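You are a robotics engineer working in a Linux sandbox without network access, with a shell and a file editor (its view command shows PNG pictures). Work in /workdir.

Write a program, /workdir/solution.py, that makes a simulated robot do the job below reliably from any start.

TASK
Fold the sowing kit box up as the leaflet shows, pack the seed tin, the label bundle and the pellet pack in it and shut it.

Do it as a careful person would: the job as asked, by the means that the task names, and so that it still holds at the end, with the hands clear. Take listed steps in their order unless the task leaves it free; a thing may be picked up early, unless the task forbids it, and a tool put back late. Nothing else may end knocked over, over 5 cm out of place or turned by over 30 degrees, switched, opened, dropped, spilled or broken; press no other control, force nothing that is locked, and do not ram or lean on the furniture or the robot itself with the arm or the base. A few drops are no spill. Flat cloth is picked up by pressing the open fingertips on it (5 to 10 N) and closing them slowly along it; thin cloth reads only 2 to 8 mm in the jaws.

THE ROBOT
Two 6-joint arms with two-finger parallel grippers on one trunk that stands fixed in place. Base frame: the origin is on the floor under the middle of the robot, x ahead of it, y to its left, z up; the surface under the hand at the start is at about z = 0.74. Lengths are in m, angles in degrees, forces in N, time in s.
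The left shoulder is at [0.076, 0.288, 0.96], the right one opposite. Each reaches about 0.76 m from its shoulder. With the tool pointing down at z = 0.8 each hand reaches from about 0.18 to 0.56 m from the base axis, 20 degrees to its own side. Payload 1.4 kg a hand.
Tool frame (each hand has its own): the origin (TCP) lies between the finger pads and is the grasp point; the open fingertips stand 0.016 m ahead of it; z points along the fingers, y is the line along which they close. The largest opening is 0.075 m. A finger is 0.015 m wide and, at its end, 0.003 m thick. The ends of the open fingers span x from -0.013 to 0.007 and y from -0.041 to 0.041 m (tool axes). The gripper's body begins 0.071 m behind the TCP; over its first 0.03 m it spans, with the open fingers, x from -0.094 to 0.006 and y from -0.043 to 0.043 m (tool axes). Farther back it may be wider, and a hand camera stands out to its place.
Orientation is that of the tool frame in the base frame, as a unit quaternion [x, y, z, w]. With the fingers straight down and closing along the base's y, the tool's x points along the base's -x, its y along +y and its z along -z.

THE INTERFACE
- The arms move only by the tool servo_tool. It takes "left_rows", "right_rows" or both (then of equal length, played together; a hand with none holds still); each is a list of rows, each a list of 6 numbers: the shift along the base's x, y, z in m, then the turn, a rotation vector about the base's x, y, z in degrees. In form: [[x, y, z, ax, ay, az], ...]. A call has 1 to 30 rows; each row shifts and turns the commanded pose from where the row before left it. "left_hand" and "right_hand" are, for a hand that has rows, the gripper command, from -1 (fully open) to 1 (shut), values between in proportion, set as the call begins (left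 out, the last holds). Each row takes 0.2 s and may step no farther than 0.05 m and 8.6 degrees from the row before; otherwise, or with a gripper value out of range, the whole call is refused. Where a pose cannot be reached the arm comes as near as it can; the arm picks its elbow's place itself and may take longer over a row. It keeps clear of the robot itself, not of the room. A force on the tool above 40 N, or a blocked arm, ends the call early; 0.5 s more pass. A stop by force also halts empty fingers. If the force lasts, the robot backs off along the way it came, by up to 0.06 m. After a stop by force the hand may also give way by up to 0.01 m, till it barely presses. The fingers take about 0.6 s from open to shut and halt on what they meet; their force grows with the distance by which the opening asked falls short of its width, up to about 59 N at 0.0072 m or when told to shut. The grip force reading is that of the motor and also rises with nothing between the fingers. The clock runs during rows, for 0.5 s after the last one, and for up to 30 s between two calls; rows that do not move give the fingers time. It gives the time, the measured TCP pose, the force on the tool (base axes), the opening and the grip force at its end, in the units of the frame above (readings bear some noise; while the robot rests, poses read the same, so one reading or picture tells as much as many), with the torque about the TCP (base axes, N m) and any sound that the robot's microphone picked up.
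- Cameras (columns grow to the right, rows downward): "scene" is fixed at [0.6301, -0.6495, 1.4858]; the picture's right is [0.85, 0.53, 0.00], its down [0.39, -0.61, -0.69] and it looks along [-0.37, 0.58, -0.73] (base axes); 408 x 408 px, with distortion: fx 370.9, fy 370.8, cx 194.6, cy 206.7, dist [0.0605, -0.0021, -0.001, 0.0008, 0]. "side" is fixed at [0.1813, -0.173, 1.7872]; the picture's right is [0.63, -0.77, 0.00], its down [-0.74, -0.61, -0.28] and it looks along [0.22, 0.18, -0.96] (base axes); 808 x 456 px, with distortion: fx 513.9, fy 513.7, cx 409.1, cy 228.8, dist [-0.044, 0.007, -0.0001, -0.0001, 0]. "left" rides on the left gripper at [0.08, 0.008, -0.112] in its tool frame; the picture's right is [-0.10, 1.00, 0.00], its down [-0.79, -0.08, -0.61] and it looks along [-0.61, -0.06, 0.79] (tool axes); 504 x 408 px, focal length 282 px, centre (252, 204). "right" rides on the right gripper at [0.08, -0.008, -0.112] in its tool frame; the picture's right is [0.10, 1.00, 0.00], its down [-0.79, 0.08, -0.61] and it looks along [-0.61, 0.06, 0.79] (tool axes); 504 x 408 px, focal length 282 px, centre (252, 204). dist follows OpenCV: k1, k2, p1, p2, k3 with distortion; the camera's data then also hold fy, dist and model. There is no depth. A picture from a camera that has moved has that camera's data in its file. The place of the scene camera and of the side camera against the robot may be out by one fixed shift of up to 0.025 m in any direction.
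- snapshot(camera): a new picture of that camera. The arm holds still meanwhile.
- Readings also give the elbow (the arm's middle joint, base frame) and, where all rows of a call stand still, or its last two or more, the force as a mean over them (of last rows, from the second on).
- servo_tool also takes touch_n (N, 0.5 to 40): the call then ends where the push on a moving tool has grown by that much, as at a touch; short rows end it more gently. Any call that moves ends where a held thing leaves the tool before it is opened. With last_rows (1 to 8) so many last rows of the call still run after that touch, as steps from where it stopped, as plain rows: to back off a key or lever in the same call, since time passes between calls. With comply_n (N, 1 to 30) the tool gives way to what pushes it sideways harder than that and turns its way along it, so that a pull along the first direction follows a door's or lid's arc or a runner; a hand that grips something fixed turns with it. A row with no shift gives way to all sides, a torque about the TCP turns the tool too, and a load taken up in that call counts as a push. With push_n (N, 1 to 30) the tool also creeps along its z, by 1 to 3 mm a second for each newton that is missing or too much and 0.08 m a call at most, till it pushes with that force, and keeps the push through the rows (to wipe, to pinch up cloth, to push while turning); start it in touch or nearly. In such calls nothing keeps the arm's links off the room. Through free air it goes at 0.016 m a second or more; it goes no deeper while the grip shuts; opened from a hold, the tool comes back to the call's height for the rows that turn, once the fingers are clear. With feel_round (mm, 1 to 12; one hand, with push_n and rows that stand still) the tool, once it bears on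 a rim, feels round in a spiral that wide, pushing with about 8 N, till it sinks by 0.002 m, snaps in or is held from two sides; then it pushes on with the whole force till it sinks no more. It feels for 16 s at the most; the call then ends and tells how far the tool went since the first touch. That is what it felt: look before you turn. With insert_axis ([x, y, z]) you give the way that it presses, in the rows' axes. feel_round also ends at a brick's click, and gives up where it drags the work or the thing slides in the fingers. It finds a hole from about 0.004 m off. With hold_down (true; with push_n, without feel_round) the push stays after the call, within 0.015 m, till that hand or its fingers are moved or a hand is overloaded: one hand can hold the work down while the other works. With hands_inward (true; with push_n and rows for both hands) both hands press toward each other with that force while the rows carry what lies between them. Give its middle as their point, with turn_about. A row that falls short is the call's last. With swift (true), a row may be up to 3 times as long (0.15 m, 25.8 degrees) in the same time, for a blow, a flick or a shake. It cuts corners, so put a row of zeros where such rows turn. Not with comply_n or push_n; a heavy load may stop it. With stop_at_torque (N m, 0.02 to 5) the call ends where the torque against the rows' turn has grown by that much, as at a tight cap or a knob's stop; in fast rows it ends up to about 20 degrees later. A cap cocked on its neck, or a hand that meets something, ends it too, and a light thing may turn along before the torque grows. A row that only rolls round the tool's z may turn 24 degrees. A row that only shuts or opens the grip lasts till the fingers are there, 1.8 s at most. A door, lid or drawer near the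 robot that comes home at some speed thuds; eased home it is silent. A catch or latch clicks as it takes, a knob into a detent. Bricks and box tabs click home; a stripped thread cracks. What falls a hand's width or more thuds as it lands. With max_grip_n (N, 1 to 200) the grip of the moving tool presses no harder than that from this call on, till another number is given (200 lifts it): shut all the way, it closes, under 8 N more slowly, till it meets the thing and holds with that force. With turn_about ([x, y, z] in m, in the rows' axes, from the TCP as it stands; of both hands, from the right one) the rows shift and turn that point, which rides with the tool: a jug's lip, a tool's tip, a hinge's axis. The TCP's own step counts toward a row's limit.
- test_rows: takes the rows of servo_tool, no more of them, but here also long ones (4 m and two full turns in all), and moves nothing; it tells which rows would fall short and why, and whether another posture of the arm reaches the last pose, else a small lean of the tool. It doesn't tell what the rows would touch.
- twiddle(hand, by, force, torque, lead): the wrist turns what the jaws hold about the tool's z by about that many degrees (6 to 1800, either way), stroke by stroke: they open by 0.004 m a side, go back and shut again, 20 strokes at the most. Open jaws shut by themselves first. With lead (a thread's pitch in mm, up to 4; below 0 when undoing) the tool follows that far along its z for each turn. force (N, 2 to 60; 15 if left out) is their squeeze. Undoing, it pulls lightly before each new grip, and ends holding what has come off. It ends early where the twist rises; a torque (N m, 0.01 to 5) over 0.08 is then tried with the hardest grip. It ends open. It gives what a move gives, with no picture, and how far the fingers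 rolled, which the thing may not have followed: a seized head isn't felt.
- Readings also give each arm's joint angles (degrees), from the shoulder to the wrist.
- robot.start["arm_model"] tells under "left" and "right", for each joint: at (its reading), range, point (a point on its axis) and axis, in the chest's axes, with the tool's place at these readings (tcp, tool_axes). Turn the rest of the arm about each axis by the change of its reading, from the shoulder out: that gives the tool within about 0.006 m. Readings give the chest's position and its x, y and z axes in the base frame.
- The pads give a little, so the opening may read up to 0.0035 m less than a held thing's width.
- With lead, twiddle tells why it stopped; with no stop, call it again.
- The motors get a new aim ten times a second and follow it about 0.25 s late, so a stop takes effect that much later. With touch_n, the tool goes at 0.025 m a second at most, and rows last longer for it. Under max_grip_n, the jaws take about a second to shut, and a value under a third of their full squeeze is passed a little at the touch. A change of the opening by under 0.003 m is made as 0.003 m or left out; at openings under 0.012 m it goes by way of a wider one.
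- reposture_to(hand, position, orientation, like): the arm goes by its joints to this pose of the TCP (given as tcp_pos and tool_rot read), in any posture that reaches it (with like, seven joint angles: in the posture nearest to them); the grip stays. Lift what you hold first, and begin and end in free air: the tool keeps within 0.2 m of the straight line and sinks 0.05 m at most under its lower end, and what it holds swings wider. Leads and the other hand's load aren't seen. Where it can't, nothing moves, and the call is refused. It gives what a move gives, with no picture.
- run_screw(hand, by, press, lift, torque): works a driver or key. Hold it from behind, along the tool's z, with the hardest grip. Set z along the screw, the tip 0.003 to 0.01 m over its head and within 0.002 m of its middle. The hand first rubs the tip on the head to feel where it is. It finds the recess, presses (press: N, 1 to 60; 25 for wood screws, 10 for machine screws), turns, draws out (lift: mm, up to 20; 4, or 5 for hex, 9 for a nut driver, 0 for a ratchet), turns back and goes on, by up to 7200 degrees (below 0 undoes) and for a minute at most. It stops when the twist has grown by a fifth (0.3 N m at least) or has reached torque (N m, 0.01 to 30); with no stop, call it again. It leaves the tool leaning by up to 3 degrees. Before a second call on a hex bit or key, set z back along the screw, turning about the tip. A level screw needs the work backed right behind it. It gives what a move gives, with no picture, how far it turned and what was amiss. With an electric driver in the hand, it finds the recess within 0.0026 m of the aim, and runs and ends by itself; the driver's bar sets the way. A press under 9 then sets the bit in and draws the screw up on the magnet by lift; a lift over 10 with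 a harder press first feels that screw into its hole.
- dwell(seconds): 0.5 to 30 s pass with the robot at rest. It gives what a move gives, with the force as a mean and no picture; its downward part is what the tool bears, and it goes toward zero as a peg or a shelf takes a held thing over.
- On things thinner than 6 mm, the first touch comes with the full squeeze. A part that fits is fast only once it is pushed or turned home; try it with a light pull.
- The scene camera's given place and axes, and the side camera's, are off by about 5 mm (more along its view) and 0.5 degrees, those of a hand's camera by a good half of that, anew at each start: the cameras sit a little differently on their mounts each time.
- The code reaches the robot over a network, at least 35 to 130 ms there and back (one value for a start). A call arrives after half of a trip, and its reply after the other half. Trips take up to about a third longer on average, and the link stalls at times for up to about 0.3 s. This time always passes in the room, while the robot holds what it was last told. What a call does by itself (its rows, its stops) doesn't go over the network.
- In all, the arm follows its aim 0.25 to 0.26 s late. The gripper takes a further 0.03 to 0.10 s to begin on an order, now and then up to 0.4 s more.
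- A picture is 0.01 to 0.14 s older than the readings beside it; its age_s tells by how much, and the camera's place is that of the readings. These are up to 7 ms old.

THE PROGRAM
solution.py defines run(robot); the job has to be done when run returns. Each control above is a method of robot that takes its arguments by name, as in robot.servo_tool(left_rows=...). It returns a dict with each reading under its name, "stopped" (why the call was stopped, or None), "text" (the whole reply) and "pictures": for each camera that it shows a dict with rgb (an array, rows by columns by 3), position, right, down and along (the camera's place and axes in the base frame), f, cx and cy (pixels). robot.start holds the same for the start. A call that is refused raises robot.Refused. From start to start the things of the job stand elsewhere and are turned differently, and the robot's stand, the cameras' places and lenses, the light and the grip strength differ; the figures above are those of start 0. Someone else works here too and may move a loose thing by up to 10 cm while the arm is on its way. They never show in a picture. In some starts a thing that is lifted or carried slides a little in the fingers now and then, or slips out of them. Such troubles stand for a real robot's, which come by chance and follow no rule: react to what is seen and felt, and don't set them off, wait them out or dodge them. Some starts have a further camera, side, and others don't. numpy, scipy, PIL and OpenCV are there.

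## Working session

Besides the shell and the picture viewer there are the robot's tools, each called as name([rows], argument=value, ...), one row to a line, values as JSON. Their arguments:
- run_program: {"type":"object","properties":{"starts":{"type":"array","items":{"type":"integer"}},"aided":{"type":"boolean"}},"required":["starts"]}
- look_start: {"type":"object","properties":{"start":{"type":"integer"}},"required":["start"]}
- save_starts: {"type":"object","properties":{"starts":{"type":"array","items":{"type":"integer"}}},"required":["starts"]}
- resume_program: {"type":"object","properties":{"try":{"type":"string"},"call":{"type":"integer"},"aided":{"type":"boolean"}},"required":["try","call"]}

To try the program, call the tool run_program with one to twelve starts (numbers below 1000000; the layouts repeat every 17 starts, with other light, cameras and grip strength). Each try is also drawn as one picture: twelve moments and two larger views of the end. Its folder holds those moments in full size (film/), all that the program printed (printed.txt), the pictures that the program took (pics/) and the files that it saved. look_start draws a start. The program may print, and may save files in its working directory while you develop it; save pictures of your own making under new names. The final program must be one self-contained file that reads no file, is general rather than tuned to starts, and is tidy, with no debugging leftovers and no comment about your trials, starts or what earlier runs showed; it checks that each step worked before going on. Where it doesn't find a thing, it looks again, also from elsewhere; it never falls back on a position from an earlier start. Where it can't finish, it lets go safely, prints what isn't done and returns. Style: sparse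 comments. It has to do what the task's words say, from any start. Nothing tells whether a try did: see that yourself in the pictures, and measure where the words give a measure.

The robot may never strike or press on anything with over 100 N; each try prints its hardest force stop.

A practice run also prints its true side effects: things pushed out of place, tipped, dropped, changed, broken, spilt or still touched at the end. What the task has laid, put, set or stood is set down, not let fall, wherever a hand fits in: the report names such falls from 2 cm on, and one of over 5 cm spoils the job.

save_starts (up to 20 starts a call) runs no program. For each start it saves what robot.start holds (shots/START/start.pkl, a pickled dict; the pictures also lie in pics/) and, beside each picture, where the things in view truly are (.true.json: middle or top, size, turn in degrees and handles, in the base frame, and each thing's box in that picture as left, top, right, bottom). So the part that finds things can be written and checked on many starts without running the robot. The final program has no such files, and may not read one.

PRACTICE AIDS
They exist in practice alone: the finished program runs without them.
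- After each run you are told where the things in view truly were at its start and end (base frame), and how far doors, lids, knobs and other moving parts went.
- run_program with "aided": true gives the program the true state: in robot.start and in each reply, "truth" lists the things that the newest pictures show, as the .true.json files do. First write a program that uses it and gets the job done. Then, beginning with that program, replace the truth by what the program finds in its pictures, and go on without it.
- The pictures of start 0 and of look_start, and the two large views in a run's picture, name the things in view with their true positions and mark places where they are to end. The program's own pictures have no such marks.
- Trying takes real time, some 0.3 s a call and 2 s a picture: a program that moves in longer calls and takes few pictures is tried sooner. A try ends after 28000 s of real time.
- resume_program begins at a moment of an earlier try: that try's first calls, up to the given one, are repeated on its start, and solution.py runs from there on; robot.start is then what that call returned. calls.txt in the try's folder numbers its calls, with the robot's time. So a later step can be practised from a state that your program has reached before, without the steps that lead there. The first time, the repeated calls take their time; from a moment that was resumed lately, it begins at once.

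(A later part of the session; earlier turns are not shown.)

```bash
cd /workdir && ls && wc -l src/*.py dev/*.py && cat mk && cat src/a_kin.py src/b_box.py
```

```text
dev
mk
o
oe
of
pics
runs
shots
solution.py
src
ss
start0
tr.py
   175 src/a_kin.py
   171 src/b_box.py
   128 src/c_arms.py
   363 src/d_eyes.py
   119 src/e_job.py
   368 src/f_two.py
   182 src/g_lid.py
   174 src/h_items.py
    90 src/i_look.py
   123 src/j_main.py
    28 dev/col.py
    67 dev/dry.py
    16 dev/e1.py
    25 dev/e2.py
    25 dev/e3.py
    30 dev/e4.py
    30 dev/e5.py
    27 dev/e6.py
    40 dev/feas.py
    28 dev/fit0.py
    70 dev/fit1.py
    38 dev/fit2.py
    19 dev/fr.py
    29 dev/geo.py
    17 dev/hs.py
     6 dev/jl.py
    24 dev/kin.py
    15 dev/kin0.py
    11 dev/lf.py
   146 dev/lib0.py
    14 dev/mont.py
   225 dev/old_pincer.py
   259 dev/old_two.py
    18 dev/p1.py
    40 dev/plan.py
    30 dev/rec.py
   139 dev/shim.py
    96 dev/shim_old.py
    10 dev/slot.py
     6 dev/t1.py
     9 dev/t10.py
     7 dev/t11.py
    32 dev/t12.py
    16 dev/t2.py
    22 dev/t3.py
    16 dev/t4.py
    13 dev/t5.py
    10 dev/t6.py
    25 dev/t7.py
    27 dev/t8.py
    11 dev/t9.py
    15 dev/top.py
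    36 dev/v0.py
  3660 total
#!/bin/bash
# mk 'python options' [start] [run call]
export OMP_NUM_THREADS=1 OPENBLAS_NUM_THREADS=1
cd /workdir; python - "$3" "$4" > /tmp/state.py <<'P'
import sys,glob,pickle
b=None
if sys.argv[1]:
    f=open(glob.glob(f'runs/{sys.argv[1]}*/states.pkl')[0],'rb')
    try:
        while True:
            d=pickle.load(f)
            if d['n']==int(sys.argv[2]): b=pickle.dumps(d)
    except EOFError: pass
    assert b
print('\nSTATE_BYTES =',repr(b))
P
cat src/*.py /tmp/state.py dev/shim.py > solution.py
if [ -f "$1" ]; then cat "$1" >> solution.py; else echo "$1" >> solution.py; fi
if [ "$2" != "-" ]; then python dev/dry.py ${2:-0}; else python -m py_compile solution.py; fi
import collections
import contextlib
import functools
import itertools
import re

import cv2
import numpy as np
from scipy.spatial import ConvexHull
from scipy.spatial.distance import cdist
from scipy.spatial.transform import Rotation as Rot

HANDS = ('left', 'right')
SIDE = {'left': 1, 'right': -1}
OTHER = {'left': 'right', 'right': 'left'}
EX, EY, EZ = np.eye(3)
DOWN = np.diag([-1.0, 1.0, -1.0])
TABLE = 0.74
TIP = 0.016
WIDE = 0.075
WRIST = np.array([0.044, 0.0, 0.1663])
LIMITS = np.array([[-148, 148], [-88, 118], [2, 175], [-88, 88], [-88, 88], [-118, 118]])
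STIFFNESS = np.array([80.0, 80.0, 80.0, 10.0, 10.0, 10.0])


def vec(*v):
    return np.array(v, float)


def unit(v):
    v = np.asarray(v, float)
    return v / np.linalg.norm(v, axis=-1, keepdims=True)


def sind(a):
    return np.sin(np.radians(a))


def cosd(a):
    return np.cos(np.radians(a))


def wrap(a, period=360):
    return (a + period / 2) % period - period / 2


def grid(*values):
    return np.array(list(itertools.product(*values)), float).T


def rot(axis, deg):
    x, y, z = axis
    k = np.array([[0, -z, y], [z, 0, -x], [-y, x, 0]], float)
    a = np.asarray(deg, float)[..., None, None]
    return np.eye(3) + sind(a) * k + (1 - cosd(a)) * (k @ k)


def rotvec(R):
    return Rot.from_matrix(R).as_rotvec(degrees=True)


def apply(R, v):
    return (R @ np.asarray(v, float)[..., None])[..., 0]


def shoulder(hand):
    return vec(0.06, 0.3 * SIDE[hand], 0.96)


def chain(hand, q):
    """Tool position and axes, joint points and joint axes for joint angles q (..., 6)."""
    q = np.asarray(q, float)
    p = np.broadcast_to(shoulder(hand), q.shape[:-1] + (3,))
    R = np.eye(3)
    points, axes = [], []
    links = ((EZ, 0, (0.02, 0, 0)), (EY, 0, (0, 0, 0.264)), (EY, -90, (0.245, 0, 0.06)),
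             (EY, -90, (0, 0, -0.074)), (EX, 0, (0, 0, 0)), (EZ, 0, DOWN @ WRIST))
    for i, (axis, zero, link) in enumerate(links):
        R = R @ rot(axis, q[..., i] + zero)
        points.append(p)
        axes.append(R @ axis)
        p = p + R @ np.array(link, float)
    return p, R @ DOWN, np.stack(points, -2), np.stack(axes, -2)


def fk(hand, q):
    return chain(hand, q)[:2]


def ik(hand, p, R):
    """Joint angles for a tool pose, and how far (degrees) they stay from their limits."""
    w = p - R @ WRIST - shoulder(hand)
    turn = np.degrees(np.arctan2(w[..., 1], w[..., 0]))
    M = rot(EZ, -turn) @ R @ DOWN
    pitch = np.degrees(np.arctan2(M[..., 0, 2], M[..., 2, 2]))
    lean = np.degrees(np.arcsin(np.clip(-M[..., 1, 2], -1, 1)))
    roll = np.degrees(np.arctan2(M[..., 1, 0], M[..., 1, 1]))
    r = np.hypot(w[..., 0], w[..., 1]) - 0.02 + 0.074 * sind(pitch)
    z = w[..., 2] + 0.074 * cosd(pitch)
    upper, fore, d = 0.264, np.hypot(0.245, 0.06), np.hypot(r, z)
    bend = np.arccos(np.clip((d * d - upper ** 2 - fore ** 2) / (2 * upper * fore), -1, 1))
    lift = np.degrees(np.arctan2(r, z) - np.arctan2(fore * np.sin(bend), upper + fore * np.cos(bend)))
    elbow = np.degrees(bend + np.arctan2(0.06, 0.245))
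    q = np.stack([turn, lift, elbow, pitch + 180 - lift - elbow, lean, roll], -1)
    return q, np.minimum(joint_room(q), (upper + fore - d) * 500)


def joint_room(q):
    return np.minimum(q - LIMITS[:, 0], LIMITS[:, 1] - q).min(-1)


def jacobian(hand, q, point):
    """How a point of the tool moves with each joint, (..., 6, 3)."""
    p, R, points, axes = chain(hand, q)
    return np.cross(axes, (p + apply(R, point))[..., None, :] - points)


def hand_spheres(hand, width):
    rows = [(-0.044, 0, -0.10, 0.032), (-0.044, 0, -0.135, 0.032), (-0.044, 0, -0.166, 0.035),
            (-0.078, 0, -0.092, 0.022), (0.085, 0.008 * SIDE[hand], -0.118, 0.026), (0.03, 0, -0.125, 0.012)]
    for s in (-1, 1):
        y = s * width / 2
        rows += [(0.001, y + s * 0.002, 0.010, 0.007), (-0.005, y + s * 0.005, -0.008, 0.013),
                 (-0.008, y + s * 0.012, -0.038, 0.018), (-0.035, y + s * 0.012, -0.042, 0.02),
                 (-0.015, s * 0.03, -0.072, 0.022), (-0.06, s * 0.03, -0.072, 0.022)]
    return np.array(rows)


def arm_spheres(hand, q, width):
    """Spheres (..., n, 4) that wrap the hand and the forearm."""
    p, R, joints, axes = chain(hand, q)
    s = hand_spheres(hand, width)
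    t = vec(0, 0.2, 0.4, 0.6, 0.8, 1)[:, None]
    centres = np.concatenate([p[..., None, :] + s[:, :3] @ np.swapaxes(R, -1, -2),
                              joints[..., 4:5, :] + 0.068 * axes[..., 4:5, :],
                              joints[..., 3:4, :] * (1 - t) + joints[..., 2:3, :] * t], -2)
    radii = np.r_[s[:, 3], 0.043, 0.05, [0.04] * 5]
    return np.concatenate([centres, np.broadcast_to(radii[:, None], centres.shape[:-1] + (1,))], -1)


def sphere_gap(a, b):
    """The gap between each set of spheres in a (..., n, 4) and each in b (..., m, 4)."""
    first, second = a.reshape(-1, 4), b.reshape(-1, 4)
    gaps = cdist(first[:, :3], second[:, :3]) - first[:, 3:]
    gaps = gaps.reshape(-1, a.shape[-2], len(second)).min(1) - second[:, 3]
    return gaps.reshape(a.shape[:-2] + b.shape[:-1]).min(-1)


def trunk_gap(spheres):
    s = spheres[..., :-3, :]
    front = np.where(s[..., 2] - s[..., 3] < 0.87, 0.16, 0.125)
    return (s[..., 0] - s[..., 3] - front).min(-1)


def finger_points(width, levels=25):
    """Points on the fingers' edges (tool frame); the first lies midway between their tips."""
    rows = [(0.0015, 0, TIP)]
    for z in np.linspace(TIP, -0.058, levels):
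        back = max(-0.004 - 0.9 * (TIP - z), -0.056)
        thick = np.interp(z, (-0.058, -0.04, -0.02, 0, TIP), (0.03, 0.024, 0.015, 0.008, 0.003))
        for x in np.linspace(back, 0.007, 2 + int(-back / 0.012)):
            rows += [(x, s * (width / 2 + t), z) for s in (-1, 1) for t in (0, thick)]
    return np.array(rows)


@functools.lru_cache(maxsize=None)
def hand_points(hand, width):
    """Points on the surface of the fingers, the rail, the motor and the camera (tool frame)."""
    rows = list(finger_points(width, 11)[1:])
    rows += itertools.product(np.linspace(-0.08, 0.008, 6), np.linspace(-0.048, 0.048, 7), (-0.062, -0.088))
    rows += itertools.product((-0.094,), (-0.018, 0, 0.018), (-0.075, -0.093, -0.112))
    eye = vec(0.088, 0.008 * SIDE[hand], -0.122)
    rows += [eye + rot(EY, -38) @ d for d in itertools.product((-0.021, 0, 0.021), (-0.021, 0.021), (-0.012, 0.012))]
    rows += [(x, 0, -0.125) for x in (0.01, 0.03, 0.05)]
    return np.array(rows)


CARD = 0.003
CREASE = 1.75
LEAFLET_LEAN = 20.0
LEAFLET_HEIGHT = 0.28
LEAFLET_WIDTH = 0.42
SIZES = {'seed tin': (0.053, 0.053, 0.02), 'label bundle': (0.1, 0.02, 0.018), 'pellet pack': (0.07, 0.045, 0.02)}


def mirrored(half):
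    return half + [(-x, y) for x, y in half[::-1]]


def blank_panels():
    """Name -> (parent, middle of the crease, outward direction, outline) of the flat blank."""
    panels = {
        'base': (None, (0, 0), (0, 1), mirrored([(81.5, -76.6), (81.5, 76.5)])),
        'front wall': ('base', (0, -76.6), (0, -1), mirrored([(82.5, -124.7), (82.5, -76.6)])),
        'wall top': ('front wall', (0, -124.7), (0, -1), mirrored([(79.5, -131.5), (79.5, -124.7)])),
        'inner wall': ('wall top', (0, -131.5), (0, -1), mirrored([(76.5, -177.8), (79, -131.5)])),
        'back wall': ('base', (0, 76.5), (0, 1), mirrored([(81.5, 76.5), (81.5, 124.3)])),
        'lid': ('back wall', (0, 124.3), (0, 1), mirrored([(77, 124.3), (77, 267.6)])),
        'lid flap': ('lid', (0, 267.6), (0, 1), mirrored([(73, 267.6), (61, 310.1)])),
    }
    right = {
        'side': ('base', (81.5, 0), (1, 0), [(81.5, -73.3), (130.3, -73.3), (130.3, 73.3), (81.5, 73.3)]),
        'front ear': ('side', (106.8, -73.3), (0, -1),
                      [(85, -133.2), (118, -133.2), (128.5, -115), (128.5, -73.3), (85, -73.3)]),
        'back ear': ('side', (106.8, 73.3), (0, 1), [(85, 73.3), (128.5, 73.3), (128.5, 110), (118, 130), (85, 130)]),
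        'lid wing': ('lid', (77, 198), (1, 0), [(77, 132), (86, 134.5), (95, 141), (104, 151), (112, 163),
                                                (117.7, 176), (117.7, 247), (77, 262.5)]),
    }
    for word, s in (('left', -1), ('right', 1)):
        for name, (parent, crease, out, outline) in right.items():
            panels[f'{word} {name}'] = (f'{word} side' if parent == 'side' else parent, (s * crease[0], crease[1]),
                                        (s * out[0], out[1]), [(s * x, y) for x, y in outline[::s]])
    return {name: (parent, vec(*crease, CARD * 500) / 1000, vec(*out, 0), np.array(outline) / 1000)
            for name, (parent, crease, out, outline) in panels.items()}


PANELS = blank_panels()
EXTENTS = {name: (np.r_[panel[3].min(0), 0], np.r_[panel[3].max(0), CARD]) for name, panel in PANELS.items()}


def slab_gap(points, slabs, far=0.016):
    """The least distance, up to `far`, from each set of points (..., n, 3) to slabs (axes, origin, low and high corner)."""
    flat = points.reshape(-1, 3)
    least = np.full(len(flat), far)
    bounds = [(R @ (low + high) / 2 + t, np.abs(R) @ (high - low) / 2 + far) for R, t, low, high in slabs]
    near = np.flatnonzero(flat[:, 2] < max((middle[2] + half[2] for middle, half in bounds), default=0))
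    x, y, z = flat[near].T.copy()
    for (R, t, low, high), (middle, half) in zip(slabs, bounds):
        i = near[(np.abs(x - middle[0]) < half[0]) & (np.abs(y - middle[1]) < half[1]) & (np.abs(z - middle[2]) < half[2])]
        p = (flat[i] - t) @ R
        least[i] = np.minimum(least[i], np.linalg.norm(np.maximum(np.maximum(low - p, p - high), 0), axis=1))
    return least.reshape(points.shape[:-1]).min(-1)


def raised(states):
    """The slabs of all panels that are off the table in any of these states."""
    return list({np.round(slab[0], 2).tobytes() + slab[2].tobytes(): slab for s in states for slab in s.slabs(s.flat())}.values())


class Box:
    """Where the box stands and how far each crease is folded."""

    def __init__(self, x, y, yaw, angles=None):
        self.x, self.y, self.yaw = x, y, yaw
        self.angles = dict.fromkeys(PANELS, 0.0) if angles is None else dict(angles)
        self.placed = {}

    def but(self, **angles):
        return Box(self.x, self.y, self.yaw, {**self.angles, **{k.replace('_', ' '): v for k, v in angles.items()}})

    def bent(self, angles):
        return Box(self.x, self.y, self.yaw, {**self.angles, **angles})

    @property
    def axes(self):
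        return rot(EZ, self.yaw)

    def world(self, p):
        return np.asarray(p, float) @ self.axes.T + (self.x, self.y, TABLE)

    def local(self, p):
        return (np.asarray(p, float) - (self.x, self.y, TABLE)) @ self.axes

    def frames(self):
        """Name -> (R, t) that take points of the flat blank to where that panel has them."""
        frames = self.placed
        for name, (parent, crease, out, _) in PANELS.items():
            if name in frames:
                break
            if parent is None:
                frames[name] = self.axes, vec(self.x, self.y, TABLE)
            else:
                R, t = frames[parent]
                fold = rot((out[1], -out[0], 0), self.angles[name])
                frames[name] = R @ fold, t + R @ (crease - fold @ crease)
        return frames

    def slabs(self, skip=()):
        return [(R, t, *EXTENTS[name]) for name, (R, t) in self.frames().items() if name not in skip]

    def flat(self):
        """The panels that lie on the table."""
        return [n for n, (R, t) in self.frames().items() if R[2, 2] > 0.97 and (R @ PANELS[n][1] + t)[2] < TABLE + 0.01]

    def corners(self, name):
        R, t = self.frames()[name]
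        outline = PANELS[name][3]
        return np.vstack([np.c_[outline, np.full(len(outline), z)] for z in (0, CARD)]) @ R.T + t

    def hinge(self, name):
        """A point on a crease and the axis about which it folds."""
        _, crease, out, _ = PANELS[name]
        R, t = self.frames()[name]
        return R @ crease + t, R @ np.cross(out, EZ)

    def spring(self, name, angle):
        """The moment that holds a crease at an angle, from where it rests now."""
        _, crease, out, outline = PANELS[name]
        edge = outline[np.abs((outline - crease[:2]) @ out[:2]) < 0.001]
        strain = min(angle - self.angles[name], 17.5 + 0.3 * max(angle, 25))
        return CREASE * np.ptp(edge, axis=0).max() * np.radians(strain + 6)


def rest_after(angle):
    return float(np.clip(0.62 * (angle - 18), 0, 95))


def reach_of(name):
    _, crease, out, outline = PANELS[name]
    return ((outline - crease[:2]) @ out[:2]).max()


class Item:
    """One of the things to pack, lying flat."""

    def __init__(self, name, place, yaw):
        self.name, self.place, self.yaw = name, np.asarray(place, float), yaw
        self.size, self.round = vec(*SIZES[name]), name == 'seed tin'

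    def slab(self):
        half = self.size * (0.5, 0.5, 0)
        return rot(EZ, self.yaw), self.place, -half, self.size - half

    def outline(self, length=1.0):
        """Points round its foot and its top, in its own frame."""
        angles = np.arange(0, 360, 22.5)
        ring = np.c_[cosd(angles), sind(angles)]
        ring = ring if self.round else np.clip(2 * ring, -1, 1) * (length, 1)
        return np.vstack([np.c_[ring / 2, 0 * angles + z] for z in (0, 1)]) * self.size

    def points(self, length=1.0):
        return self.outline(length) @ rot(EZ, self.yaw).T + self.place


class Leaflet:
    """The leaflet's stand, as a board that leans back from the line between its two front feet."""

    def __init__(self, right, left):
        self.middle, self.half = (right + left) / 2, np.linalg.norm(left - right) / 2
        along = unit(left - right)
        self.axes = np.c_[np.cross(along, EZ), along, EZ]

    def gap(self, spheres):
        x, y, z = np.moveaxis((spheres[..., :3] - self.middle) @ self.axes, -1, 0)
        out = np.stack([z * sind(LEAFLET_LEAN) - x * cosd(LEAFLET_LEAN), np.abs(y) - self.half, z - LEAFLET_HEIGHT], -1)
        return (np.linalg.norm(np.maximum(out, 0), axis=-1) + np.minimum(out.max(-1), 0) - spheres[..., 3]).min(-1)
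```

```bash
cd /workdir && cat src/c_arms.py
```

```text
class Trouble(Exception):
    pass


class OutOfReach(Trouble):
    pass


class Arms:
    """Both arms, moved along paths of true joint angles."""

    def __init__(self, robot):
        self.robot = robot
        self.reading = robot.start
        self.offset = {h: np.zeros(6) for h in HANDS}
        self.aim = {h: self.read(h) for h in HANDS}
        self.adrift = dict.fromkeys(HANDS, 0)
        self.fleeing = False

    def read(self, hand):
        return vec(*self.reading[hand + '_tcp_pos']), Rot.from_quat(self.reading[hand + '_tool_rot']).as_matrix()

    def width(self, hand):
        return self.reading[hand + '_width']

    def joints(self, hand):
        return ik(hand, *self.read(hand))[0] + self.offset[hand]

    def aimed(self, hand):
        return ik(hand, *self.aim[hand])[0] + self.offset[hand]

    def pose(self, hand):
        return fk(hand, self.joints(hand))

    def point(self, hand, point):
        p, R = self.pose(hand)
        return p + R @ point

    def spheres(self, hand):
        return arm_spheres(hand, self.joints(hand), self.width(hand))

    def force(self, hand, point):
        """The force that the hand puts on what it touches, from how far the joints give."""
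        q = self.joints(hand)
        weight = 1 / vec(0.5, 0.5, 0.5, 0.07, 0.07, 0.07)
        torque = STIFFNESS * np.radians(self.aimed(hand) - q)
        return np.linalg.lstsq(jacobian(hand, q, point) * weight[:, None], weight * torque, rcond=None)[0]

    def run(self, paths, widths=None, step=0.03, turn=6.0, carry=False, **options):
        """Plays the paths together. Card that slips from between the fingers is no reason to stop."""
        at = dict(self.aim)
        rows, knots = {h: [] for h in paths}, []
        for i in range(max(len(path) for path in paths.values())):
            moves = {}
            for h, path in paths.items():
                p, R = fk(h, path[min(i, len(path) - 1)] - self.offset[h])
                moves[h] = np.r_[p - at[h][0], rotvec(R @ at[h][1].T)]
                at[h] = p, R
            size = max(max(np.linalg.norm(m[:3]) / step, np.linalg.norm(m[3:]) / turn) for m in moves.values())
            n = max(int(np.ceil(size - 1e-6)), 1)
            knots += [i] * n
            for h, m in moves.items():
                rows[h] += [(m / n).tolist()] * n
        grips = {h + '_hand': float(np.clip(1 - 2 * w / WIDE, -1, 1)) for h, w in (widths or {}).items()}
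        for first in range(0, len(knots), 30):
            self.reading = self.robot.servo_tool(**{h + '_rows': r[first:first + 30] for h, r in rows.items()}, **grips, **options)
            stop = self.reading['stopped']
            if stop:
                done = knots[first + int((re.findall(r'row (\d+)', stop) or [1])[0]) - 1]
                rest = {h: paths[h][min(done, len(paths[h]) - 1):] if h in paths else [self.aimed(h)] for h in HANDS}
                self.aim, self.adrift = {h: self.read(h) for h in HANDS}, dict.fromkeys(HANDS, 0)
                if carry or 'left the tool' not in stop:
                    raise Trouble(stop)
                return self.run(rest, widths, step, turn, **options)
            for h in paths:
                short = ''.join(str(v) for k, v in self.reading.items() if k.startswith(h + ' hand out'))
                self.adrift[h] += sum(float(m) + float(d) / 500 for m, d in re.findall(r'by ([\d.]+) m and ([\d.]+) deg', short))
        self.aim = at
        if max(self.adrift[h] for h in paths) > 0.015 and not self.fleeing:
            raise Trouble('an arm fell short of its way')

    def rehome(self, hand, q):
        """Goes to a posture by an absolute order, after which the aim is known exactly again."""
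        p, R = fk(hand, q - self.offset[hand])
        self.reading = self.robot.reposture_to(hand=hand, position=p.tolist(), orientation=Rot.from_matrix(R).as_quat().tolist())
        self.aim[hand], self.adrift[hand] = self.read(hand) if self.reading['stopped'] else (p, R), 0

    def move(self, hand, path, width=None, **options):
        self.run({hand: np.atleast_2d(path)}, None if width is None else {hand: width}, **options)

    def jaws(self, hand, width, force=200, wait=4):
        """Opens or shuts the jaws where the hand is and waits till they rest."""
        self.move(hand, [self.aimed(hand)] * wait, width, max_grip_n=force)
        for _ in range(5):
            before = self.width(hand)
            self.move(hand, [self.aimed(hand)])
            if abs(self.width(hand) - before) < 0.0007:
                break
        return self.width(hand)

    def settle(self, hand, where, R, point, tolerance=0.0012, lead=0, **options):
        """Brings a point of the tool to a place in free air and returns the aim's lead."""
        for _ in range(5):
            self.move(hand, solve(hand, where + lead, R, point), step=0.015, **options)
            error = where - self.point(hand, point)
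            if np.linalg.norm(error * (1, 1, 0.4)) < tolerance:
                break
            lead = lead + 0.6 * error
        return lead


def solve(hand, where, R, point, force=None):
    """Joint angles that put a point of the tool somewhere, and press there with a force."""
    q = ik(hand, where - apply(R, point), R)[0]
    return q if force is None else q + np.degrees(apply(jacobian(hand, q, point), force) / STIFFNESS)


def most_press(hand, q, point):
    """The hardest push down that keeps the aim near enough to the tool for the arm not to count as blocked."""
    J = jacobian(hand, q, point)
    return 0.085 / np.linalg.norm((J * (J[..., 2] / STIFFNESS)[..., None]).sum(-2), axis=-1)


def pressing(hand, where, R, point, press, push=0):
    press = np.minimum(press, most_press(hand, solve(hand, where, R, point), point))
    return solve(hand, where, R, point, push - press[..., None] * EZ)
```

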